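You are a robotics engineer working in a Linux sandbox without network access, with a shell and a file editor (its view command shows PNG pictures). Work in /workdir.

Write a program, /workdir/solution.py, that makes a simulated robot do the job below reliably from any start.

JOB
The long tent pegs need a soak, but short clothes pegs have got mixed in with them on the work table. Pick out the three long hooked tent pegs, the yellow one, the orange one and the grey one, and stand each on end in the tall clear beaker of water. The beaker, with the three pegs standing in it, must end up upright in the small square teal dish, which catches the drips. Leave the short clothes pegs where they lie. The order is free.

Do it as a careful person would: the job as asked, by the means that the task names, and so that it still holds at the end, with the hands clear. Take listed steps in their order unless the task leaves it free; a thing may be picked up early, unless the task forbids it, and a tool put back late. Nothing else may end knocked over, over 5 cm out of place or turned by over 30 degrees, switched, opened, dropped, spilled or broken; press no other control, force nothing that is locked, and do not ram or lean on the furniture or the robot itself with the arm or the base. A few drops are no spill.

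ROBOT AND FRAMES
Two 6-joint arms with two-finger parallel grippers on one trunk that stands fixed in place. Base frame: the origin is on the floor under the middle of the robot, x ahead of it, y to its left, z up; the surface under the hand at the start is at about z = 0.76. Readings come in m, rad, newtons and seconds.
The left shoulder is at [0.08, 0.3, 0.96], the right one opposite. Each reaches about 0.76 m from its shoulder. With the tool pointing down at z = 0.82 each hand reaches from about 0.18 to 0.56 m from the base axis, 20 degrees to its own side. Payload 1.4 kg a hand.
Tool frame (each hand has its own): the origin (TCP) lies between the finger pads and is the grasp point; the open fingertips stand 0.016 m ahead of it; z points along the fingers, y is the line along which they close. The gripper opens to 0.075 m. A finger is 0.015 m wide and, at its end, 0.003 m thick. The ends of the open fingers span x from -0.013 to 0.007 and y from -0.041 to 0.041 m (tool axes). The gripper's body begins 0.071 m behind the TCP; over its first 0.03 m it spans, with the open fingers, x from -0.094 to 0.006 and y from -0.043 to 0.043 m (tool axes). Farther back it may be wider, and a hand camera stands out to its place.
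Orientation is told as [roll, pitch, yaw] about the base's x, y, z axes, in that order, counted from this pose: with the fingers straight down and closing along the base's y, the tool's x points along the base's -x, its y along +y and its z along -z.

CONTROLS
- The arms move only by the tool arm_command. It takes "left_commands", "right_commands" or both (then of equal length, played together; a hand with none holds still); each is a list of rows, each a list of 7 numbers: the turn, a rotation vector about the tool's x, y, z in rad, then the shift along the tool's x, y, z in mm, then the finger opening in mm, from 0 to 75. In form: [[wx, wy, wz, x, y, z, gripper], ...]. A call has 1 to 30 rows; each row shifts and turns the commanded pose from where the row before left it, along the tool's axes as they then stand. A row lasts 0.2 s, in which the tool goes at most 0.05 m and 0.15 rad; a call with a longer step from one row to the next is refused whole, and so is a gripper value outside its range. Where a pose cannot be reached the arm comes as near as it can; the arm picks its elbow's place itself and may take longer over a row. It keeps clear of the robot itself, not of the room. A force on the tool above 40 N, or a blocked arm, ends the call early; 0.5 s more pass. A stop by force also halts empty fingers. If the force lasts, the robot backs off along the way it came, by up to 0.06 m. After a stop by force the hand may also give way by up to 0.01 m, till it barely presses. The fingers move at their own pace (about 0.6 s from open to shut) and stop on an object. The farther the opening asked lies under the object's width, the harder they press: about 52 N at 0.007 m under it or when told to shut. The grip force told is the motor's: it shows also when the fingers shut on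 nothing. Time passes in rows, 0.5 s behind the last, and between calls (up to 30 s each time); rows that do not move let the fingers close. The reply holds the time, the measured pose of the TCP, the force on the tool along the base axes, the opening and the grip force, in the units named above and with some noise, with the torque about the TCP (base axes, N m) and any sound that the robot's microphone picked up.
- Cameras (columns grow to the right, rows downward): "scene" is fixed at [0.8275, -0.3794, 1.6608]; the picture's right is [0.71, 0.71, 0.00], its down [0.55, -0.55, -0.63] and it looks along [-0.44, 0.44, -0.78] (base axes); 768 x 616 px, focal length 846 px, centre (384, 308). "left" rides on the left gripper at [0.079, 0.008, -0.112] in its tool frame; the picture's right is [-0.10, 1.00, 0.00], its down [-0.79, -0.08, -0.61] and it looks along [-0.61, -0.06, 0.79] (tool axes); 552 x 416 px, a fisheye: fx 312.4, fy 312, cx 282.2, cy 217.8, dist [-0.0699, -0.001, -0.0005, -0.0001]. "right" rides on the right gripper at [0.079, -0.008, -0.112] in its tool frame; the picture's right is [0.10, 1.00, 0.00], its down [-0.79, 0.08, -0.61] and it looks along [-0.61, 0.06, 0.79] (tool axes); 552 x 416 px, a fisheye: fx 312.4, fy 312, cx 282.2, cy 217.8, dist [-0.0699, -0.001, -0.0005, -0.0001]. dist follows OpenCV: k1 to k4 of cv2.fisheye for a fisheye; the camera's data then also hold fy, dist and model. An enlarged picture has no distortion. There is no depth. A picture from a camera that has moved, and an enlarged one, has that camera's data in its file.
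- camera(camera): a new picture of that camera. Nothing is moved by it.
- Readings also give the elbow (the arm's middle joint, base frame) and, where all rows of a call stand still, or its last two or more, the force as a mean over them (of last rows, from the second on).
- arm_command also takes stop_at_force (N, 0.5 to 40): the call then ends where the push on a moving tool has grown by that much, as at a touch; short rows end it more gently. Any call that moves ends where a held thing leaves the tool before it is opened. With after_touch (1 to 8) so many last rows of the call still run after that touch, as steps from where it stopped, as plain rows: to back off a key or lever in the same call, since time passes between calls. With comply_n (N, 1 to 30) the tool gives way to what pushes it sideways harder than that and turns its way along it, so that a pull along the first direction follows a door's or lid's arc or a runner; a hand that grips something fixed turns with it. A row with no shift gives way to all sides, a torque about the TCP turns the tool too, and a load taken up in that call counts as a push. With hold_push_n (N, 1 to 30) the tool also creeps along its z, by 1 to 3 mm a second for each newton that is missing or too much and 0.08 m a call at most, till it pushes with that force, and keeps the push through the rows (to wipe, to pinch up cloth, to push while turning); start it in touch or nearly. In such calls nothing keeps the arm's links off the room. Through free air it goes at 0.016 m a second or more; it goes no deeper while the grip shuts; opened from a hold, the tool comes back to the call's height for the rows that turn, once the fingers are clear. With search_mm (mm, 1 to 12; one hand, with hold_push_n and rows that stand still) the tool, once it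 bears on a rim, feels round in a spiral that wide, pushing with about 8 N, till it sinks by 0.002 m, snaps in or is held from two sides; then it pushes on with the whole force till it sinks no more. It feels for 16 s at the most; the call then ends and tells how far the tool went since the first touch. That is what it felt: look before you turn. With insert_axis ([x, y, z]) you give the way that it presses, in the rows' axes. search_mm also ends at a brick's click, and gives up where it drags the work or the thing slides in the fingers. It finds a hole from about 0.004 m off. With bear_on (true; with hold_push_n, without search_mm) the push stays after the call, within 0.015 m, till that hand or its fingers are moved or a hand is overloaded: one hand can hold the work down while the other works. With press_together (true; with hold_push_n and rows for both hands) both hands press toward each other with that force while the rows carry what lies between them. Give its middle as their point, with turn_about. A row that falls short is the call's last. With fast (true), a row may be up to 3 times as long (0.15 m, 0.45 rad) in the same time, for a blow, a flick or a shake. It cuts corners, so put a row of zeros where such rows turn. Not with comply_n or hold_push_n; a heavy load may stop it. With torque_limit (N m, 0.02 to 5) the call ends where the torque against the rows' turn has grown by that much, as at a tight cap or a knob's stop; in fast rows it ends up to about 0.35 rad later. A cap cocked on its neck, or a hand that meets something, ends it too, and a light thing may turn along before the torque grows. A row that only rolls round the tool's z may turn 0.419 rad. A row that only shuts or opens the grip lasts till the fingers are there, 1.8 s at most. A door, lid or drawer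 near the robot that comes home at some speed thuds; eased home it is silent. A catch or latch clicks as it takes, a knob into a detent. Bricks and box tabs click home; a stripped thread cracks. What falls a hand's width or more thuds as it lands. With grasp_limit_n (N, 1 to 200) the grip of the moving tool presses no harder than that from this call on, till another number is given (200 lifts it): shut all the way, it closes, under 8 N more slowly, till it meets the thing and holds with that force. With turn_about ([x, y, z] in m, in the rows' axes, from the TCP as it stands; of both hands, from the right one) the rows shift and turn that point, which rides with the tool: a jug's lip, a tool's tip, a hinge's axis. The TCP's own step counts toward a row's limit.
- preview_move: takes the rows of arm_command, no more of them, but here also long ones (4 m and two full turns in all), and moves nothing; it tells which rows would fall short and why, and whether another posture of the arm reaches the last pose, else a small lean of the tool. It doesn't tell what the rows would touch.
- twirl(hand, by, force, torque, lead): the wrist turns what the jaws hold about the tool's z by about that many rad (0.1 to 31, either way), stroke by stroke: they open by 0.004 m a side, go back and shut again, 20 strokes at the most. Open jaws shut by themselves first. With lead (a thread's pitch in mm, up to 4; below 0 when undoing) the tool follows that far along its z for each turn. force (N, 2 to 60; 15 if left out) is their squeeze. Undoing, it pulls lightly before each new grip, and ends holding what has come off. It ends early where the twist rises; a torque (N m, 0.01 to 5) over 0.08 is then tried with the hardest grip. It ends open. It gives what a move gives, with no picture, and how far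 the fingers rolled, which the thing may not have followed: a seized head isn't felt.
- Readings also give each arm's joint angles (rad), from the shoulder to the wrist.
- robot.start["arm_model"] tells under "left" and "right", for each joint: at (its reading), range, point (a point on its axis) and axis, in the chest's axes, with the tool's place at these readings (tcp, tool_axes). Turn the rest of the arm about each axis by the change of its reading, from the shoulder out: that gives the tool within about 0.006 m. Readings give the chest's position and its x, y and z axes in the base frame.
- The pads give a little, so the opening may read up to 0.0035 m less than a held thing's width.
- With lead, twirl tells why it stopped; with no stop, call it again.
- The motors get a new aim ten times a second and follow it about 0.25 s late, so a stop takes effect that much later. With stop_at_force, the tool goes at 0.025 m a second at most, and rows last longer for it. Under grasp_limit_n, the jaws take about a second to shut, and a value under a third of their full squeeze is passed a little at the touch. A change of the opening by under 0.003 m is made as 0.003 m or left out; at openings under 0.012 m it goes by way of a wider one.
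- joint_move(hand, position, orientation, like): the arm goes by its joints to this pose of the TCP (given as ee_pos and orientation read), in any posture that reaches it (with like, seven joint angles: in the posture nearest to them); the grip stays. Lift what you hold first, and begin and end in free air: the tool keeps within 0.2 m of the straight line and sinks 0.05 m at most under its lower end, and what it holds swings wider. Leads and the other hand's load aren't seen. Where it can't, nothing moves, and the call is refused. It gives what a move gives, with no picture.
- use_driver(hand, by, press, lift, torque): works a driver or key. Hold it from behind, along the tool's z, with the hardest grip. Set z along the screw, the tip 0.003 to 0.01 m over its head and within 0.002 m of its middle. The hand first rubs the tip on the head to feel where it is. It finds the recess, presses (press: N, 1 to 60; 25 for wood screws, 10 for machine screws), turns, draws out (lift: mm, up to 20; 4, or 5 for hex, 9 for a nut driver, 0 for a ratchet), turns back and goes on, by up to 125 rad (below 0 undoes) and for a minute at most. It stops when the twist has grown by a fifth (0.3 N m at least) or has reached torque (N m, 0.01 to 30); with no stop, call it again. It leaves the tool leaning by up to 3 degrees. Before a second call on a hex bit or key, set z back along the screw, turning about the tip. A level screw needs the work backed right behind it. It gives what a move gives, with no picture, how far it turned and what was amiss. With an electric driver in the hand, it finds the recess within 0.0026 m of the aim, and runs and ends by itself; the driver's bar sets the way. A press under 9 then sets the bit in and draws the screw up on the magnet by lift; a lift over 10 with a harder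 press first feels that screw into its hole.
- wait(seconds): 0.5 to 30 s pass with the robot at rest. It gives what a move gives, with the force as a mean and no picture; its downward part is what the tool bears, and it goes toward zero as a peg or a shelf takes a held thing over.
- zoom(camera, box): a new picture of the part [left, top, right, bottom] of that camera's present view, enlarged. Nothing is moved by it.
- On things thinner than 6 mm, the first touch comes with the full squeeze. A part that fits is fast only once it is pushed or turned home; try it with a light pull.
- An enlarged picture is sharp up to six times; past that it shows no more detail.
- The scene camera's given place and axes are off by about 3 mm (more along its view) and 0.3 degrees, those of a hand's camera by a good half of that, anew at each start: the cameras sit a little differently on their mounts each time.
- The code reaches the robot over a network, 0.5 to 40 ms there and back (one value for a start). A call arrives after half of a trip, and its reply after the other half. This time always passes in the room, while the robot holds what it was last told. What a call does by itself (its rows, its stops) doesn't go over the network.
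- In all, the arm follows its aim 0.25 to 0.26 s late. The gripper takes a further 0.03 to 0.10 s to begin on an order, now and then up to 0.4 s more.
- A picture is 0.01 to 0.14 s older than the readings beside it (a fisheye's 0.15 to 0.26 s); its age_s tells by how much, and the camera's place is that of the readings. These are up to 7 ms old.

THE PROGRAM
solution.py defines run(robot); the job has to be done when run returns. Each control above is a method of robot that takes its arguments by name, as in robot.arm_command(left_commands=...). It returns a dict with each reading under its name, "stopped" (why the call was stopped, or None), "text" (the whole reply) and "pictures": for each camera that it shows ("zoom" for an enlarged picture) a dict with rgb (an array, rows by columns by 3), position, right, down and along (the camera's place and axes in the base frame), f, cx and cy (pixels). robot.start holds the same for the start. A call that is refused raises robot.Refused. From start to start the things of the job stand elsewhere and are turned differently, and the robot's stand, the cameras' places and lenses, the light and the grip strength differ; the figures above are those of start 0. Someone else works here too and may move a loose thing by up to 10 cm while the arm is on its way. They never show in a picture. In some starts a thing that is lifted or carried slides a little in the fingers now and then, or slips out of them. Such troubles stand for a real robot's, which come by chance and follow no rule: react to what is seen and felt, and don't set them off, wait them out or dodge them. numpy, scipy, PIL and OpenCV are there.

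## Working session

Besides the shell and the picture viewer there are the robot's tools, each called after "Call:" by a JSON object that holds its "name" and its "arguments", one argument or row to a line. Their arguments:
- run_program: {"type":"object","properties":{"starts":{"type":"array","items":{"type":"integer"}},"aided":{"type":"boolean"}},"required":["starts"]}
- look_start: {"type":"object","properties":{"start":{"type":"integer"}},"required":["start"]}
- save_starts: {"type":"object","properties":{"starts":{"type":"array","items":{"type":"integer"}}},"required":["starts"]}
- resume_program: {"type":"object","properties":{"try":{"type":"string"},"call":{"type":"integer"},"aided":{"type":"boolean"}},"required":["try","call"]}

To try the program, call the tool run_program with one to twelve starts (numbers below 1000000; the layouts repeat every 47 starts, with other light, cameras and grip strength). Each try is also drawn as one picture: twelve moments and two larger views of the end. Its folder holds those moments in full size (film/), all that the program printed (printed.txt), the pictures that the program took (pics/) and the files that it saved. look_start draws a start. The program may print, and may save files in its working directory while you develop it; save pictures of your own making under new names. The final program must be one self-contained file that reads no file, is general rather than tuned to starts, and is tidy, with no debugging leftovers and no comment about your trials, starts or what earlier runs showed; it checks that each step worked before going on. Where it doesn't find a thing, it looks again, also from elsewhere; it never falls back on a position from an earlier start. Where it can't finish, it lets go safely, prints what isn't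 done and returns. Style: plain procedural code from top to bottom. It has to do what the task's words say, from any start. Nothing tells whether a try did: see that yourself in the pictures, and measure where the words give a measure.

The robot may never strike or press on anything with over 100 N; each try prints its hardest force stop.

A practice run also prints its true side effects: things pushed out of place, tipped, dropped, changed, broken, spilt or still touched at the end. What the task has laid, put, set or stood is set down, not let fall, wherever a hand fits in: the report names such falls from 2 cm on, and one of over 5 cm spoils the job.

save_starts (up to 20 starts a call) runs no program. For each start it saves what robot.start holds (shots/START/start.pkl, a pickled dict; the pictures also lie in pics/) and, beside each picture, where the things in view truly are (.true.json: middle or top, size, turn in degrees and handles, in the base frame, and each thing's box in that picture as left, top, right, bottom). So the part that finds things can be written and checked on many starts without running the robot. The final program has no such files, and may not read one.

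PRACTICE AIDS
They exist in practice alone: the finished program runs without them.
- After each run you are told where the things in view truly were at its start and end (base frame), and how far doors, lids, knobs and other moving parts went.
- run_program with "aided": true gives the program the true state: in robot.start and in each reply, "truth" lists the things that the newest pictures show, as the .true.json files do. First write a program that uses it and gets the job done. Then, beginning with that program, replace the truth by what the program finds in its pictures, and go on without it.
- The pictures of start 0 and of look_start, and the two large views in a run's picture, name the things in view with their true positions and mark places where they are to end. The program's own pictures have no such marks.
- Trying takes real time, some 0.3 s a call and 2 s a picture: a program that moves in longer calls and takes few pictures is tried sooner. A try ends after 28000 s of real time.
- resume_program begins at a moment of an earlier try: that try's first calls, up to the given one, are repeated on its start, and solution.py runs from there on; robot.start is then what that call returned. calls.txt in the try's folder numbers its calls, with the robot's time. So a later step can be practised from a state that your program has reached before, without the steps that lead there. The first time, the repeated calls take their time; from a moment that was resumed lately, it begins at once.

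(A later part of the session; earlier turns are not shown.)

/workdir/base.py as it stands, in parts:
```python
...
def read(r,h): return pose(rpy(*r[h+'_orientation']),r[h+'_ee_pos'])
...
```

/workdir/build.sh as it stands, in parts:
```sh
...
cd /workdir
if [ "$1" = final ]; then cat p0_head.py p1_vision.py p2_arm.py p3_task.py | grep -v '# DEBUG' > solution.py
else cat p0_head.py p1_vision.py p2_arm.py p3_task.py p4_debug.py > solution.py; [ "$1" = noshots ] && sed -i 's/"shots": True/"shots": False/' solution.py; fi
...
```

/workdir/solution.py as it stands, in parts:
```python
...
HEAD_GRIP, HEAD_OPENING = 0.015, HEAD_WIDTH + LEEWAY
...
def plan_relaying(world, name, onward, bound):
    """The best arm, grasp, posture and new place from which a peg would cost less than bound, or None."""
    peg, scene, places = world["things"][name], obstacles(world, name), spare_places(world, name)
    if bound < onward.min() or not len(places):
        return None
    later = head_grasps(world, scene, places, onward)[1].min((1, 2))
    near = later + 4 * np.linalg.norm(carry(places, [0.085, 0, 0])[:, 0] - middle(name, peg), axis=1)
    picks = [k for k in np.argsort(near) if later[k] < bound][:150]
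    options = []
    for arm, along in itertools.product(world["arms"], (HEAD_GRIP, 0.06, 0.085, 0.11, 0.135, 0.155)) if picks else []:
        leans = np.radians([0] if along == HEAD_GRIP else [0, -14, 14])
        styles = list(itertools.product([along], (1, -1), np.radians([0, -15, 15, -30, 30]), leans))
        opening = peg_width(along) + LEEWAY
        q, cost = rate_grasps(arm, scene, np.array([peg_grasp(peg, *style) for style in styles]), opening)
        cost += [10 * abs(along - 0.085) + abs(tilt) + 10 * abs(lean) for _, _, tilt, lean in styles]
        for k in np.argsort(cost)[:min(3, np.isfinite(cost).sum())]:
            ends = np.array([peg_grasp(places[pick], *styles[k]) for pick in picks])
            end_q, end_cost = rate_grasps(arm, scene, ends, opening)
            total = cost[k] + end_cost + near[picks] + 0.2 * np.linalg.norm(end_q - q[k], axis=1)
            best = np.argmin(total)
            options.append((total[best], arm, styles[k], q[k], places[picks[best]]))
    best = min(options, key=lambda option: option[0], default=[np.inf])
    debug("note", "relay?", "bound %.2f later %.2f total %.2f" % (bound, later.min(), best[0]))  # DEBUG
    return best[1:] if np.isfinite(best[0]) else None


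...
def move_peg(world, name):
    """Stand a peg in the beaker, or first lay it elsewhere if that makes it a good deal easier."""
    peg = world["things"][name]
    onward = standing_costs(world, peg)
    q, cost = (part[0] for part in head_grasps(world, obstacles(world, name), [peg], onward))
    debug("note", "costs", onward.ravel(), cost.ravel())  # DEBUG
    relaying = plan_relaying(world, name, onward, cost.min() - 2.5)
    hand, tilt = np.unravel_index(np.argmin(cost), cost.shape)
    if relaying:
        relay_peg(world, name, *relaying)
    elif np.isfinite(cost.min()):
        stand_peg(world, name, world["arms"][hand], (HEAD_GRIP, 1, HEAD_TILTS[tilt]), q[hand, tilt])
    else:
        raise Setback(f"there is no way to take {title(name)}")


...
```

```bash
cd /workdir && cat build.sh && python3 - <<'E'
s=open('solution.py').read()
s=s.replace("np.radians([0] if along == HEAD_GRIP else [0, -14, 14])","np.radians([-14, 14])")
s=s.replace("(HEAD_GRIP, 0.06, 0.085, 0.11, 0.135, 0.155)","(0.06, 0.085, 0.11, 0.135, 0.155)")
s=s.replace("relaying = plan_relaying(world, name, onward, cost.min() - 2.5)","relaying = plan_relaying(world, name, onward, cost.min() - 2.5 if name in world.setdefault('forced', set()) else 4.0); world['forced'].add(name)")
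open('solution.py','w').write(s)
E
grep -n "forced" solution.py
```

```text
#!/bin/bash
cd /workdir
if [ "$1" = final ]; then cat p0_head.py p1_vision.py p2_arm.py p3_task.py | grep -v '# DEBUG' > solution.py
else cat p0_head.py p1_vision.py p2_arm.py p3_task.py p4_debug.py > solution.py; [ "$1" = noshots ] && sed -i 's/"shots": True/"shots": False/' solution.py; fi
python3 -m py_compile solution.py && wc -l solution.py
1342:    relaying = plan_relaying(world, name, onward, cost.min() - 2.5 if name in world.setdefault('forced', set()) else 4.0); world['forced'].add(name)
```

Call:
{"name": "run_program", "arguments": {
  "starts": [18,5],
  "aided": true
}}

```text
start 18: the program ran to its end; ended at 492 s after 353 calls; force stops 0; side effects: none; picture: runs/020_start18/film.png
truly, at the start (base frame, m): tent peg middle [0.437, 0.054, 0.764], turned 180.0 degrees; water beaker middle [0.588, -0.05, 0.839], turned -11.0 degrees; tent peg middle [0.464, 0.186, 0.764], turned 81.0 degrees; tent peg middle [0.488, -0.163, 0.764], turned -9.0 degrees; change dish top [0.41, -0.05, 0.763], turned 0.0 degrees; clothes peg middle [0.45, -0.24, 0.765], turned 0.0 degrees; calculator clear key middle [0.586, -0.315, 0.779], slid to -0.0 (shut 0.0, open 0.003); calculator 0 key middle [0.586, -0.345, 0.779], slid to -0.0 (shut 0.0, open 0.003); calculator equals key middle [0.586, -0.375, 0.779], slid to -0.0 (shut 0.0, open 0.003); calculator plus key middle [0.586, -0.405, 0.779], slid to -0.0 (shut 0.0, open 0.003); calculator 1 key middle [0.615, -0.315, 0.779], slid to -0.0 (shut 0.0, open 0.003); calculator 2 key middle [0.615, -0.345, 0.779], slid to -0.0 (shut 0.0, open 0.003); rechargeable battery middle [0.623, 0.301, 0.79], turned -151.0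 degrees; rechargeable battery middle [0.623, 0.259, 0.79], turned -142.0 degrees; calculator 3 key middle [0.615, -0.375, 0.779], slid to -0.0 (shut 0.0, open 0.003); rechargeable battery middle [0.623, 0.343, 0.79], turned -160.0 degrees
truly, at the end (base frame, m): tent peg middle [0.429, -0.046, 0.862], turned -6.0 degrees; water beaker middle [0.415, -0.044, 0.843], turned 7.0 degrees; tent peg middle [0.412, -0.039, 0.86], turned -65.0 degrees; tent peg middle [0.402, -0.036, 0.861], turned 74.0 degrees
truly, parts that move: calculator clear key slides from 0 (shut) to 3 (open) mm: -0 at the start, -0 to -0 on the way, -0 at the end; calculator 0 key slides from 0 (shut) to 3 (open) mm: -0 at the start, -0 to -0 on the way, -0 at the end; calculator equals key slides from 0 (shut) to 3 (open) mm: -0 at the start, -0 to -0 on the way, -0 at the end; calculator plus key slides from 0 (shut) to 3 (open) mm: -0 at the start, -0 to -0 on the way, -0 at the end; calculator 1 key slides from 0 (shut) to 3 (open) mm: -0 at the start, -0 to -0 on the way, -0 at the end; calculator 2 key slides from 0 (shut) to 3 (open) mm: -0 at the start, -0 to -0 on the way, -0 at the end; calculator 3 key slides from 0 (shut) to 3 (open) mm: -0 at the start, -0 to -0 on the way, -0 at the end; calculator minus key slides from 0 (shut) to 3 (open) mm: -0 at the start, -0 to -0 on the way, -0 at the end
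Done: the three tent pegs stand in the beaker, and the beaker in the dish.

start 5: the program ran to its end; ended at 488 s after 348 calls; force stops 0; side effects: none; picture: runs/020_start5/film.png
truly, at the start (base frame, m): tent peg middle [0.355, 0.058, 0.764], turned 0.0 degrees; water beaker middle [0.513, -0.054, 0.839], turned 123.0 degrees; tent peg middle [0.341, 0.197, 0.764], turned -131.0 degrees; tent peg middle [0.357, -0.173, 0.764], turned -6.0 degrees; change dish top [0.31, -0.05, 0.763], turned 0.0 degrees; calculator clear key middle [0.486, -0.315, 0.779], slid to -0.0 (shut 0.0, open 0.003); clothes peg middle [0.35, -0.24, 0.765], turned 0.0 degrees; calculator 0 key middle [0.486, -0.345, 0.779], slid to -0.0 (shut 0.0, open 0.003); calculator equals key middle [0.486, -0.375, 0.779], slid to -0.0 (shut 0.0, open 0.003); rechargeable battery middle [0.523, 0.301, 0.79], turned -151.0 degrees; calculator 1 key middle [0.515, -0.315, 0.779], slid to -0.0 (shut 0.0, open 0.003); rechargeable battery middle [0.523, 0.343, 0.79], turned -160.0 degrees; calculator 2 key middle [0.515, -0.345, 0.779], slid to -0.0 (shut 0.0, open 0.003); rechargeable battery middle [0.523, 0.259, 0.79], turned -142.0 degrees; calculator plus key middle [0.486, -0.405, 0.779], slid to -0.0 (shut 0.0, open 0.003); calculator 3 key middle [0.515, -0.375, 0.779], slid to -0.0 (shut 0.0, open 0.003)
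truly, at the end (base frame, m): tent peg middle [0.349, -0.055, 0.862], turned 33.0 degrees; water beaker middle [0.329, -0.054, 0.843], turned 159.0 degrees; tent peg middle [0.339, -0.046, 0.86], turned -73.0 degrees; tent peg middle [0.311, -0.051, 0.863], turned 100.0 degrees; change dish top [0.31, -0.05, 0.763], turned 0.0 degrees
truly, parts that move: calculator clear key slides from 0 (shut) to 3 (open) mm: -0 at the start, -0 to -0 on the way, -0 at the end; calculator 0 key slides from 0 (shut) to 3 (open) mm: -0 at the start, -0 to -0 on the way, -0 at the end; calculator equals key slides from 0 (shut) to 3 (open) mm: -0 at the start, -0 to -0 on the way, -0 at the end; calculator 1 key slides from 0 (shut) to 3 (open) mm: -0 at the start, -0 to -0 on the way, -0 at the end; calculator 2 key slides from 0 (shut) to 3 (open) mm: -0 at the start, -0 to -0 on the way, -0 at the end; calculator plus key slides from 0 (shut) to 3 (open) mm: -0 at the start, -0 to -0 on the way, -0 at the end; calculator 3 key slides from 0 (shut) to 3 (open) mm: -0 at the start, -0 to -0 on the way, -0 at the end; calculator 4 key slides from 0 (shut) to 3 (open) mm: -0 at the start, -0 to -0 on the way, -0 at the end
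Done: the three tent pegs stand in the beaker, and the beaker in the dish.
```

```bash
cd /workdir && for s in 18 5; do grep -E "pick|touch|close|SETBACK|relay" runs/020_start$s/log.txt | cut -c1-170; echo; done; ./build.sh
```

```text
[107.2] touch [2.624 1.764 1.768] [0.0, 0.2, 2.5]
[119.0] relay? bound 4.00 later 0.37 total 4.63
[119.0] pick yellow left [ 0.085 -1.     0.262 -0.244] [0.469 0.711 1.717 0.425 1.465 0.509]
[133.2] close  1.00/0.74 [ 0.2 -0.3 -0.1]
[138.5] close  1.00/0.89 [ 1.  -0.5  0.1]
[145.2] touch [-0.422  0.676  3.236] [-4.4, 1.7, 4.8]
[147.5] close  1.00/0.60 [-0.5 -1.8  0.2]
[165.3] touch [ 2.289  0.311 -0.067] [-1.3, -0.3, 5.6]
[174.7] pick yellow left [0.015 1.    0.262] [ 0.672  0.655  1.914  0.682  1.809 -1.405]
[190.5] close  1.00/0.66 [ 0.7 -0.3 -0.3]
[193.0] close  1.00/0.59 [ 0.6 -0.1  0.1]
[199.1] touch [ 0.939 -0.449  0.493] [-1.5, 0.6, 5.9]
[201.3] close  1.00/0.43 [ 1.1 -0.5 -0.1]
[244.3] relay? bound 4.00 later 1.30 total 4.42
[244.3] pick orange left [ 0.085 -1.     0.     0.244] [ 0.358  0.687  1.779  0.499  1.603 -1.385]
[263.6] close  1.00/1.00 [-1.5  1.2  0.3]
[266.0] close  1.00/1.00 [-0.6  0.3  0. ]
[273.0] touch [1.926 0.192 0.84 ] [-2.1, 0.2, 6.3]
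[275.2] close  1.00/0.56 [0.7 4.1 0.5]
[288.1] touch [ 0.932 -0.658  0.845] [-1.5, 0.4, 6.0]
[300.9] pick orange left [0.015 1.    0.262] [-0.107  0.857  1.524  0.892  1.302  1.28 ]
[314.9] close  1.00/0.65 [-0.8  1.5 -0.1]
[317.2] close  1.00/0.59 [ 0.7 -0.4 -0.1]
[324.2] touch [ 2.783 -0.477  0.961] [-2.5, 0.4, 5.9]
[326.4] close  1.00/0.42 [ 0.1 -1.3  0.8]
[370.6] relay? bound 4.00 later 1.45 total 5.81
[370.6] pick grey right [ 0.085  1.    -0.262 -0.244] [0.219 0.783 1.542 0.523 1.505 0.387]
[386.8] close  1.00/0.71 [ 2.6 -0.6 -0.3]
[389.2] close  0.94/0.68 [ 1.6 -1.3  0.3]
[395.3] touch [ 0.359  1.158 -2.942] [0.5, 0.0, 5.8]
[397.6] close 24 0.87/0.39 [-4.4 -0.4 -0.5]
[413.4] touch [ 3.802 -0.656 -5.756] [-1.3, -0.2, 6.9]
[422.5] pick grey right [0.015 1.    0.087] [-0.373  0.779  1.588  0.863  1.564  0.994]
[436.4] close  1.00/0.56 [ 1.4  0.7 -0.6]
[438.7] close  0.98/0.54 [ 2.1 -0.4 -0.3]
[445.7] touch [ 2.965 -0.585 -5.778] [-1.6, -0.8, 5.1]
[448.0] close  0.96/0.34 [ 3.  -0.1 -0.1]

[ 97.2] touch [1.712 2.628 1.765] [0.3, -1.0, 4.1]
[108.1] relay? bound 4.00 later 0.53 total 4.13
[108.1] pick yellow left [0.085 1.    0.    0.244] [0.54  0.731 1.68  0.614 1.375 0.538]
[123.7] close  1.00/0.63 [-0.3  1.  -0.3]
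[126.3] close  1.00/0.70 [0.3 0.1 0.1]
[132.4] touch [ 0.048 -0.421  3.334] [-2.4, 3.0, 6.0]
[134.6] close  1.00/0.38 [-0.3  0.7  0.5]
[147.5] touch [0.432 0.246 2.605] [-0.8, 0.4, 5.1]
[158.4] pick yellow left [ 0.015  1.    -0.087] [0.531 0.923 1.307 0.85  1.633 0.512]
[173.1] close  1.00/0.56 [-0.3 -1.4  0. ]
[175.7] close  1.00/0.56 [ 1.2  0.  -0.1]
[180.9] touch [ 0.76  -0.138  3.209] [1.1, -0.2, 4.8]
[183.1] close  1.00/0.41 [ 1.   3.9 -1. ]
[224.5] relay? bound 4.00 later 1.45 total 4.64
[224.5] pick orange left [ 0.085 -1.     0.    -0.244] [0.171 0.326 2.382 0.239 1.463 1.021]
[240.6] close  1.00/0.82 [-0.9  1.6  0. ]
[243.0] close  0.99/0.99 [-0.3  0.5 -0.2]
[250.0] touch [-0.003  1.007  0.227] [-1.1, 0.2, 5.5]
[252.2] close  0.93/0.58 [-1.   1.2  0.1]
[265.4] touch [ 0.928  0.25  -0.661] [-2.0, 0.1, 7.3]
[275.1] pick orange left [0.015 1.    0.087] [ 0.704  0.45   2.193  0.526  1.677 -1.406]
[292.7] close  1.00/0.61 [-2.4  1.1 -0.3]
[296.0] close  1.00/0.56 [ 1.6  1.2 -0.1]
[302.1] touch [ 0.474 -1.291  0.481] [-2.8, -1.0, 5.7]
[304.3] close  1.00/0.39 [ 1.6 -1.6  0.5]
[358.0] relay? bound 4.00 later 2.53 total 6.32
[358.0] pick grey right [ 0.085  1.     0.    -0.244] [0.218 0.522 2.007 0.486 1.355 0.293]
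[370.8] close  1.00/0.68 [ 4.1 -0.4  0.1]
[374.1] close  0.98/0.68 [ 0.4  0.4 -0. ]
[379.3] touch [-1.195  1.039 -4.172] [-1.0, -0.7, 4.8]
[381.5] close  1.00/0.29 [-2.9 -0.7  0. ]
[397.3] touch [ 0.915 -0.064 -4.464] [-0.9, -0.5, 7.0]
[417.4] pick grey right [0.015 1.    0.087] [0.326 0.892 1.345 0.937 1.565 0.29 ]
[428.2] close  1.00/0.56 [ 1.3 -0.5  0.1]
[433.3] close  1.00/0.54 [ 0.6  0.5 -0.2]
[439.4] touch [ 0.107  0.995 -4.585] [-0.4, -0.6, 5.4]
[441.6] close  1.00/0.35 [ 1.2 -3.2  0.9]

1504 solution.py
```

```bash
cd /workdir && ./build.sh final && awk 'length>120' solution.py | wc -l; grep -n -i -E "debug|truth|open\(|pickle" solution.py; python3 -m pyflakes solution.py 2>&1 | head; cat p1_vision.py; sed -n 325,370p p3_task.py
```

```text
1388 solution.py
0
python3.13: No module named pyflakes

# ---------------------------------------------------------------- pictures

def project(view, points, pose=None):
    """Pixels of base-frame points; what lies behind the camera lands outside the picture."""
    pose = view["pose"] if pose is None else pose
    local = (np.asarray(points) - pose[:3, 3]) @ pose[:3, :3]
    across, depth = local[..., :2], local[..., 2:]
    if view.get("model") == "fisheye":
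        angle = np.minimum(np.arctan2(np.linalg.norm(across, axis=-1, keepdims=True), depth), 1.5)
        plane = unit(across) * angle * np.polyval([*view["dist"][::-1], 1.0], angle ** 2)
    else:
        plane = across / np.maximum(depth, 1e-3)
    return plane * [view["f"], view.get("fy", view["f"])] + [view["cx"] - 0.5, view["cy"] - 0.5]


def sample(image, pixels):
    return ndimage.map_coordinates(image, [pixels[..., 1], pixels[..., 0]], order=1)


def make_view(picture):
    """A picture with its pose, its log colour ratios and a mask of the pixels worth using."""
    view = dict(picture)
    view["pose"] = frame(np.array([picture[k] for k in ("right", "down", "along")]).T, picture["position"])
    rgb = cv2.GaussianBlur(picture["rgb"].astype(np.float32), (0, 0), 0.8)
    log = np.log(rgb + 6)
    view["red"], view["blue"] = log[..., 0] - log[..., 1], log[..., 1] - log[..., 2]
    view["light"] = log[..., 1]
    view["valid"] = cv2.erode((rgb.max(-1) > 18).astype(np.float32), np.ones((5, 5)), borderValue=0)
    return view


def change(view, earlier):
    """An image of how much a fixed camera's picture differs from an earlier one, shadows counting little."""
    return np.sqrt(sum((weight * (view[key] - earlier[key])) ** 2
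                       for key, weight in (("red", 1), ("blue", 1), ("light", 0.4))))


def likeness(view, name):
    """An image that is higher on the named thing than on the wood round it."""
    red, blue = view["red"], view["blue"]
    if name == "held peg":
        return np.minimum(view["change"], 0.6)
    if name == "dish":
        return np.minimum(blue + 0.3, 0) - 0.4 * np.maximum(red, -0.5)
    if name == "orange":
        return red - 0.47 * blue
    if name == "yellow":
        return 0.47 * blue - np.maximum(red, 0)
    return -(0.5 if name == "grey" else 1.0) * np.hypot(red, blue + 0.05)


def flat_outline(name, eye):
    """Silhouette points, tangents and outward directions of the dish or a peg, in its own frame."""
    corners = DISH_SHAPE if name == "dish" else PEG_SHAPE
    points, normals = [], []
    for a, b in zip(corners, np.roll(corners, -1, 0)):
        length = np.linalg.norm(b - a)
        if length > 0.02:
            count = int(55 * np.sqrt(length))
            points += [(*(a + (b - a) * s), 0) for s in (np.arange(count) + 1) / (count + 1)]
            normals += [(b[1] - a[1], a[0] - b[0], 0)] * count
    points, normals = np.array(points), unit(np.array(normals))
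    half = DISH_RIM / 2 if name == "dish" else np.interp(points[:, 0], [0.161, PEG_LENGTH], [PEG_THICK / 2, 0])
    points[:, 2] = -np.sign(np.sum((eye - points) * normals, -1) * eye[2]) * half
    return points, np.cross(UP, normals), normals


def beaker_outline(eye):
    """The same for the beaker (foot's near arc, rim's far arc, both flanks), for one eye or many."""
    eye = eye[..., None, :]
    flare = (RIM_RADIUS - FOOT_RADIUS) / BEAKER_HEIGHT
    distance = np.maximum(np.hypot(eye[..., 0], eye[..., 1]), 1e-6)
    spread = np.arccos(np.minimum((FOOT_RADIUS + flare * eye[..., 2]) / distance, 1))
    arc, flank = np.linspace(-0.95, 0.95, 16), np.linspace(0.06, 0.94, 14)
    angle = np.concatenate([arc * spread, np.pi + arc * (np.pi - spread),
                            spread + 0 * flank, -spread + 0 * flank], -1)
    level = np.concatenate([0 * arc, 0 * arc + 1, flank, flank])[:, None]
    radial = heading(angle + np.arctan2(eye[..., 1], eye[..., 0]))
    on_flank = level % 1 > 0
    return (radial * FOOT_RADIUS + level * BEAKER_HEIGHT * (UP + flare * radial),
            np.where(on_flank, UP, np.cross(UP, radial)), radial + np.where(on_flank, 0, 2 * level - 1) * UP)


def image_normals(view, points, tangents, outward, camera=None):
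    """The pixels of outline points and the outline's outward normals in the picture."""
    pixels = project(view, points, camera)
    along = unit(project(view, points + 1e-3 * tangents, camera) - pixels)
    normals = np.stack([along[..., 1], -along[..., 0]], -1)
    sign = np.sum((project(view, points + 1e-3 * outward, camera) - pixels) * normals, -1, keepdims=True)
    return pixels, normals * np.where(sign < 0, -1, 1)


def silhouette(view, name, pose, camera):
    """A thing's outline in its own frame, with its pixels and normals in the picture."""
    camera = np.linalg.inv(pose) @ camera
    outline = beaker_outline(camera[:3, 3]) if name == "beaker" else flat_outline(name, camera[:3, 3])
    return (outline[0], *image_normals(view, *outline, camera))


def rise(view, image, pixels, normals, gap):
    """How much higher the image is just inside an outline than just outside."""
    inner, outer = pixels - gap * normals, pixels + gap * normals
    return sample(view["valid"], inner) * sample(view["valid"], outer) * (sample(image, inner) - sample(image, outer))


def find_edges(view, name, pose, camera, span):
    """For each outline point, the best edge within span pixels along its normal."""
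    points, pixels, normals = silhouette(view, name, pose, camera)
    steps = np.linspace(-span, span, int(4 * span) + 1)
    line, across = pixels[:, None] + steps[:, None] * normals[:, None], normals[:, None]
    image = likeness(view, name)
    strength = np.mean([rise(view, image, line, across, gap) for gap in (1, 2, 3)], 0)
    best = np.arange(len(points)), np.argmax(strength * (1 - 0.5 * (steps / span) ** 2), 1)
    share = 1 / np.sum(np.linalg.norm(pixels[:, None] - pixels, axis=-1) < 2, 1)
    return {"points": points, "pixels": line[best], "normals": normals, "share": share,
            "weight": np.sqrt(share) * np.clip(strength[best] / 0.1 - 0.2, 0, 1),
            "hit": (strength[best] > 0.045) & (np.abs(steps[best[1]]) <= 2),
            "seen": sample(view["valid"], pixels - 3 * normals) * sample(view["valid"], pixels + 3 * normals) > 0.9}


def on_table(name, metres):
    """The slack of a thing that can only slide and turn on the table."""
    return [metres, metres, 0, 0, 0, 0 if name == "beaker" else metres / 0.1]


def fit(view, things, slack, camera_slack=(0, 0), spans=(8, 4, 3)):
    """Fit the things' outlines to the edges in a picture.

    slack gives each thing's freedom along and about its own axes, camera_slack (m, rad) that of
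    the camera. The result holds the poses, the share of each outline that is in sight and the
    share of that which matches, and the camera's pose with its spread.
    """
    names = list(things)
    prior = np.concatenate([np.repeat(camera_slack, 3)] + [slack[name] for name in names])
    free = prior > 0

    def state(scaled):
        nudges = np.zeros(len(prior))
        nudges[free] = scaled * prior[free]
        poses = {name: nudged(things[name], nudges[6 + 6 * k:]) for k, name in enumerate(names)}
        return nudged(view["pose"], nudges), poses

    def search(scaled, span):
        camera, poses = state(scaled)
        return {name: find_edges(view, name, poses[name], camera, span) for name in names}

    def residuals(scaled, edges):
        (camera, poses), parts = state(scaled), [scaled]
        for name, edge in edges.items():
            miss = project(view, carry(poses[name], edge["points"]), camera) - edge["pixels"]
            miss = np.sum(miss * edge["normals"], -1)
            parts.append(edge["weight"] * np.sign(miss) * np.sqrt(np.log1p((miss / 1.5) ** 2)))
        return np.concatenate(parts)

    scaled = np.zeros(free.sum())
    for span in spans:
        solved = least_squares(residuals, scaled, args=(search(scaled, span),), x_scale="jac", max_nfev=12)
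        scaled = solved.x
    camera, poses = state(scaled)
    result = {"poses": poses, "camera": camera, "seen": {}, "match": {}}
    for name, edge in search(scaled, 5).items():
        seen = edge["share"] * edge["seen"]
        result["seen"][name] = seen.sum() / edge["share"].sum()
        result["match"][name] = seen @ edge["hit"] / max(seen.sum(), 20)
    if free[0]:
        result["spread"] = np.linalg.inv(solved.jac.T @ solved.jac)[:6, :6] * np.outer(prior[:6], prior[:6])
    return result


def fit_leaning(view, pose, pivot):
    """The beaker's best fit when it may lean about the point of its axis at that height."""
    results = []
    for lean in [0 * UP, *(0.12 * heading(np.radians(np.arange(0, 360, 60))))]:
        guess = nudged(pose, [*(pivot * (UP - turn(lean) @ UP)), *lean])
        results.append(fit(view, {"beaker": guess}, {"beaker": [0.008, 0.008, 0.003, 0.05, 0.05, 0]}, spans=(12, 6, 3)))
    return max(results, key=lambda result: result["match"]["beaker"] + 0.12 * (result is results[0]))


def align(view, things, degrees):
    """The turn of a hand camera that best lays the known outlines on its picture."""
    axes, eye = view["pose"][:3, :3], view["pose"][:3, 3]
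    grid = np.radians(np.arange(-degrees, degrees + 0.1, 0.7))
    turned = axes @ Rotation.from_rotvec(list(itertools.product(grid, grid, grid[1::3]))).as_matrix()
    score = 0
    for name, pose in things.items():
        points, _, normals = silhouette(view, name, pose, view["pose"])
        pixels = project(view, (carry(pose, points) - eye) @ turned, np.eye(4))
        soft = cv2.GaussianBlur(likeness(view, name), (0, 0), 1.5)
        score = score + np.tanh(rise(view, soft, pixels, normals, 3) / 0.15).sum(1)
    return frame(turned[np.argmax(score)], eye)


# ---------------------------------------------------------------- searching the table

CELL = 0.002
GRID = np.stack(np.meshgrid(np.arange(0.12, 0.82, CELL), np.arange(-0.62, 0.62, CELL), [TABLE + 0.005],
                            indexing="ij"), -1)[:, :, 0]
MIDDLE = (np.abs(GRID[..., 0] - 0.47) < 0.17) & (np.abs(GRID[..., 1]) < 0.3)


def colours_at(view, points):
    pixels = project(view, points)
    return {key: sample(view[key], pixels) for key in ("red", "blue", "light", "valid")}


def plan_view(view):
    """The picture laid flat on the table top, with the colour of the wood."""
    if "plan" not in view:
        plan = view["plan"] = colours_at(view, GRID)
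        wood = MIDDLE & (plan["valid"] > 0.9) & (plan["blue"] > 0.1)
        plan["wood"] = {key: np.median(plan[key][wood]) if wood.any() else 0.0 for key in ("red", "blue", "light")}
    return view["plan"]


def excess(view, colours, name):
    """How much more like the named thing the colours are than the wood in that view."""
    return likeness(colours, name) - likeness(plan_view(view)["wood"], name)


def is_wood(view, colours):
    wood = plan_view(view)["wood"]
    deep = colours["blue"] + 0.47 * colours["red"] > 0.55 * (wood["blue"] + 0.47 * wood["red"])
    return deep & (np.abs(excess(view, colours, "orange")) < 0.1)


def stencil(name, pose, size=101):
    """The cells that a flat thing covers round the middle of a square of that many cells a side."""
    corners = (DISH_SHAPE if name == "dish" else PEG_SHAPE - [PEG_LENGTH / 2, 0]) @ pose[:2, :2].T
    cells = np.round((corners[:, ::-1] / CELL + size) * 16).astype(np.int32) - 16 * (size - size // 2)
    return cv2.fillPoly(np.zeros((size, size), np.float32), [cells], 1, shift=4)


def peaks(score, count, radius):
    found, score = [], score.copy()
    for _ in range(count):
        i, j = np.unravel_index(np.argmax(score), score.shape)
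        found.append((i, j, score[i, j]))
        score[max(i - radius, 0):i + radius, max(j - radius, 0):j + radius] = -np.inf
    return found


def flat_guesses(view, name):
    """Likely poses of the dish or a peg: where its shape is filled with its colour and ringed by wood."""
    plan = plan_view(view)
    colour = (np.clip((excess(view, plan, name) - 0.06) / 0.12, 0, 1) * plan["valid"]).astype(np.float32)
    if name == "grey":
        colour *= np.clip((plan["light"] - plan["wood"]["light"] + 0.9) / 0.3, 0, 1)
    yaws = np.radians(np.arange(0, 90 if name == "dish" else 360, 5))
    best, best_yaw = np.full(colour.shape, -np.inf), np.zeros(colour.shape)
    for yaw in yaws:
        inside = stencil(name, lying(name, 0, 0, yaw), 121)
        ring = cv2.dilate(inside, np.ones((11, 11))) - cv2.dilate(inside, np.ones((5, 5)))
        score = cv2.filter2D(colour, -1, inside / inside.sum() - ring / ring.sum(), borderType=cv2.BORDER_CONSTANT)
        best_yaw[score > best] = yaw
        best = np.maximum(best, score)
    guesses = []
    for i, j, score in peaks(best, 3, 25):
        if score > 0.2 and name == "dish":
            guesses.append(lying(name, *GRID[i, j, :2], best_yaw[i, j]))
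        elif score > 0.2:
            for yaw, flipped in itertools.product(best_yaw[i, j] + np.array([0, np.pi]), (False, True)):
                guesses.append(lying(name, *(GRID[i, j] - PEG_LENGTH / 2 * heading(yaw))[:2], yaw, flipped))
    return guesses


def beaker_guesses(view):
    """Likely poses of the beaker: where its outline bounds a patch of paler colour."""
    feet = GRID[::3, ::3] * [1, 1, 0] + TABLE * UP
    points, tangents, outward = (part[..., ::2, :] for part in beaker_outline(view["pose"][:3, 3] - feet))
    pixels, normals = image_normals(view, points + feet[..., None, :], tangents, outward)
    soft = cv2.GaussianBlur(likeness(view, "beaker"), (0, 0), 1.5)
    score = np.tanh(rise(view, soft, pixels, normals, 4) / 0.1).mean(-1)
    return [lying("beaker", *feet[i, j, :2]) for i, j, value in peaks(score, 4, 6) if value > 0.2]


def lies_free(view, name, pose, dish):
    """From 0 to 1, how clearly a peg's shaft has the peg's colour, with wood or the dish to either side."""
    points = [(x, y, 0) for y in (0, -0.02, -0.045, 0.02, 0.045) for x in np.linspace(0.04, 0.155, 16)]
    points = carry(pose, points).reshape(5, -1, 3)
    colours = colours_at(view, points)
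    seen, ground = colours["valid"][[0, 1, 3]].min(0) > 0.9, is_wood(view, colours)
    if not seen.any():
        return 0
    if dish is not None:
        ground |= np.abs(carry(np.linalg.inv(dish), points)[..., :2]).max(-1) < DISH_HALF + 0.005
    sides = ground[1:, seen].reshape(2, 2, -1).any(1).mean(1)
    return min(np.mean(excess(view, colours, name)[0, seen] > 0.1) / 0.8, 1) * min(sides.min() / 0.6, 1)


def is_teal(view, pose):
    """From 0 to 1, how clearly the dish's floor has the dish's colour."""
    colours = colours_at(view, carry(pose, 0.05 * heading(np.linspace(0, 2 * np.pi, 25))))
    seen = colours["valid"] > 0.9
    return min(np.sum(seen & (excess(view, colours, "dish") > 0.17)) / (0.5 * seen.sum() + 1), 1)


def refine(view, name, guess, dish):
    """The pose on the table near guess that fits best, and its grade from 0 to 1."""
    result = fit(view, {name: guess}, {name: on_table(name, 0.01)})
    pose = result["poses"][name]
    pixels_per_mm = 0.001 * view["f"] / np.linalg.norm(pose[:3, 3] - view["pose"][:3, 3])
    grade = result["match"][name] * min(result["seen"][name] + 0.25, 1) * min(pixels_per_mm / 0.6, 1)
    if name == "beaker":
        return pose, grade
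    return pose, grade * (is_teal(view, pose) if name == "dish" else lies_free(view, name, pose, dish))


def search_for(view, name, dish):
    """The best pose of a thing anywhere on the table, and its grade; the beaker may have come to rest askew."""
    guesses = beaker_guesses(view) if name == "beaker" else flat_guesses(view, name)
    finds = [refine(view, name, guess, dish) for guess in guesses]
    pose, grade = max(finds, key=lambda find: find[1], default=(None, 0))
    if name == "beaker" and 0.35 < grade < 0.75:
        askew, askew_grade = refine(view, name, fit_leaning(view, pose, BEAKER_HEIGHT / 2)["poses"][name], dish)
        if askew_grade > max(grade + 0.22, 0.8) and lean_of(askew) > UPRIGHT:
            return askew, askew_grade
    return pose, grade

def crowding(world, points):
    """A cost for each set of points that rises to 3 as the set comes up to a standing peg."""
    if not world["standing"]:
        return np.zeros(len(points))
    pegs = np.vstack([peg_spheres(pose)[:, :3] for pose in world["standing"].values()])
    distance = np.linalg.norm(points[:, :, None] - pegs, axis=-1).min((1, 2))
    return 3 / (1 + np.exp(np.minimum((distance - 0.008) / 0.003, 20)))


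def rim_pinch(beaker, bearing, side, tilt):
    """The tool pose that pinches the beaker's wall at that bearing, tilted along the wall.

    The flatter the fingers lie, the less deep they go, so that they span little of the wall's curve.
    """
    depth, ahead = np.interp(tilt, [0.5, 1.22], [0.029, 0.014]), np.interp(tilt, [0.5, 1.22], [0.002, 0.015])
    along = side * heading(bearing + np.pi / 2)
    x, z = along * np.cos(tilt) - UP * np.sin(tilt), -along * np.sin(tilt) - UP * np.cos(tilt)
    corner = (RIM_RADIUS - 0.002) * heading(bearing) + (BEAKER_HEIGHT - depth) * UP - ahead * along
    return beaker @ tool_frame(x, z, corner - 0.006 * x - 0.016 * z)


def plan_beaker(world):
    """The best arm, pinch and posture for taking the beaker, and the bearing at which to set it down."""
    ends = world["things"]["beaker"], dish_floor(world)
    scene = obstacles(world, "beaker")
    bearings = np.radians(np.arange(0, 360, 10))
    styles = list(itertools.product((-1, 1), np.radians(np.arange(20, 71, 10))))
    options = []
    for arm, (side, tilt) in itertools.product(world["arms"], styles):
        poses = np.array([[rim_pinch(end, bearing, side, tilt) for bearing in bearings] for end in ends])
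        (q, reached), (above, free) = solve(arm, poses), solve(arm, shifted(poses, OVER_RIM * UP))
        fits = (reached & free & (clearance(arm, scene, q, PINCH_OPENING) > 0.02)).reshape(2, -1)
        q, cost = q.reshape(2, -1, 6), (strain(arm, q) + strain(arm, above)).reshape(2, -1)
        cost[0] += 4 * crowding(world, carry(poses[0], hand_spheres(PINCH_OPENING)[:, :3]))
        cost[0] += aversion(arm["misses"], poses[0])
        for a, b in itertools.product(np.flatnonzero(fits[0]), np.flatnonzero(fits[1])):
            total = cost[0, a] + cost[1, b] + 0.3 * np.linalg.norm(q[0, a] - q[1, b]) + 3 * (tilt - 0.35) ** 2
            options.append((total, arm, (bearings[a], side, tilt), bearings[b], q[0, a], poses[0, a], poses[1, b]))
    for _, arm, pinch, bearing, q, start, end in sorted(options, key=lambda option: option[0])[:40]:
        if line_postures(arm, shifted(start, CARRY_HEIGHT * UP), shifted(end, CARRY_HEIGHT * UP), q) is not None:
            return arm, pinch, q, bearing
    raise Setback("the beaker is out of reach")


def move_beaker(world):
```

Call:
{"name": "run_program", "arguments": {
  "starts": [104]
}}

```text
start 104: the program ran to its end; ended at 529 s after 344 calls; force stops 0; side effects: none; picture: runs/021_start104/film.png
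truly, at the start (base frame, m): tent peg middle [0.465, 0.098, 0.764], turned 157.0 degrees; water beaker middle [0.639, -0.046, 0.839], turned 20.0 degrees; tent peg middle [0.422, 0.248, 0.764], turned 177.0 degrees; tent peg middle [0.525, -0.157, 0.764], turned 0.0 degrees; change dish top [0.41, -0.05, 0.763], turned 0.0 degrees; clothes peg middle [0.45, -0.24, 0.765], turned 0.0 degrees; calculator clear key middle [0.586, -0.315, 0.779], slid to -0.0 (shut 0.0, open 0.003); calculator 0 key middle [0.586, -0.345, 0.779], slid to -0.0 (shut 0.0, open 0.003); calculator equals key middle [0.586, -0.375, 0.779], slid to -0.0 (shut 0.0, open 0.003); calculator plus key middle [0.586, -0.405, 0.779], slid to -0.0 (shut 0.0, open 0.003); calculator 1 key middle [0.615, -0.315, 0.779], slid to -0.0 (shut 0.0, open 0.003); rechargeable battery middle [0.623, 0.301, 0.79], turned -151.0 degrees; calculator 2 key middle [0.615, -0.345, 0.779], slid to -0.0 (shut 0.0, open 0.003); rechargeable battery middle [0.623, 0.343, 0.79], turned -160.0 degrees; rechargeable battery middle [0.623, 0.259, 0.79], turned -142.0 degrees; calculator 3 key middle [0.615, -0.375, 0.779], slid to -0.0 (shut 0.0, open 0.003)
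truly, at the end (base frame, m): tent peg middle [0.434, -0.046, 0.862], turned -2.0 degrees; water beaker middle [0.418, -0.042, 0.843], turned 49.0 degrees; tent peg middle [0.416, -0.047, 0.862], turned -32.0 degrees; tent peg middle [0.422, -0.023, 0.863], turned 58.0 degrees
truly, parts that move: calculator clear key slides from 0 (shut) to 3 (open) mm: -0 at the start, -0 to -0 on the way, -0 at the end; calculator 0 key slides from 0 (shut) to 3 (open) mm: -0 at the start, -0 to -0 on the way, -0 at the end; calculator equals key slides from 0 (shut) to 3 (open) mm: -0 at the start, -0 to -0 on the way, -0 at the end; calculator plus key slides from 0 (shut) to 3 (open) mm: -0 at the start, -0 to -0 on the way, -0 at the end; calculator 1 key slides from 0 (shut) to 3 (open) mm: -0 at the start, -0 to -0 on the way, -0 at the end; calculator 2 key slides from 0 (shut) to 3 (open) mm: -0 at the start, -0 to -0 on the way, -0 at the end; calculator 3 key slides from 0 (shut) to 3 (open) mm: -0 at the start, -0 to -0 on the way, -0 at the end; calculator minus key slides from 0 (shut) to 3 (open) mm: -0 at the start, -0 to -0 on the way, -0 at the end
Setback: the yellow tent peg has moved.
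Done: the three tent pegs stand in the beaker, and the beaker in the dish.
```

```bash
cd /workdir && wc -l solution.py && cmp solution.py runs/021_start104/solution.py && echo same; grep -c DEBUG solution.py; ls runs | tail -4
```

```text
1388 solution.py
same
0
019_start65
020_start18
020_start5
021_start104
```

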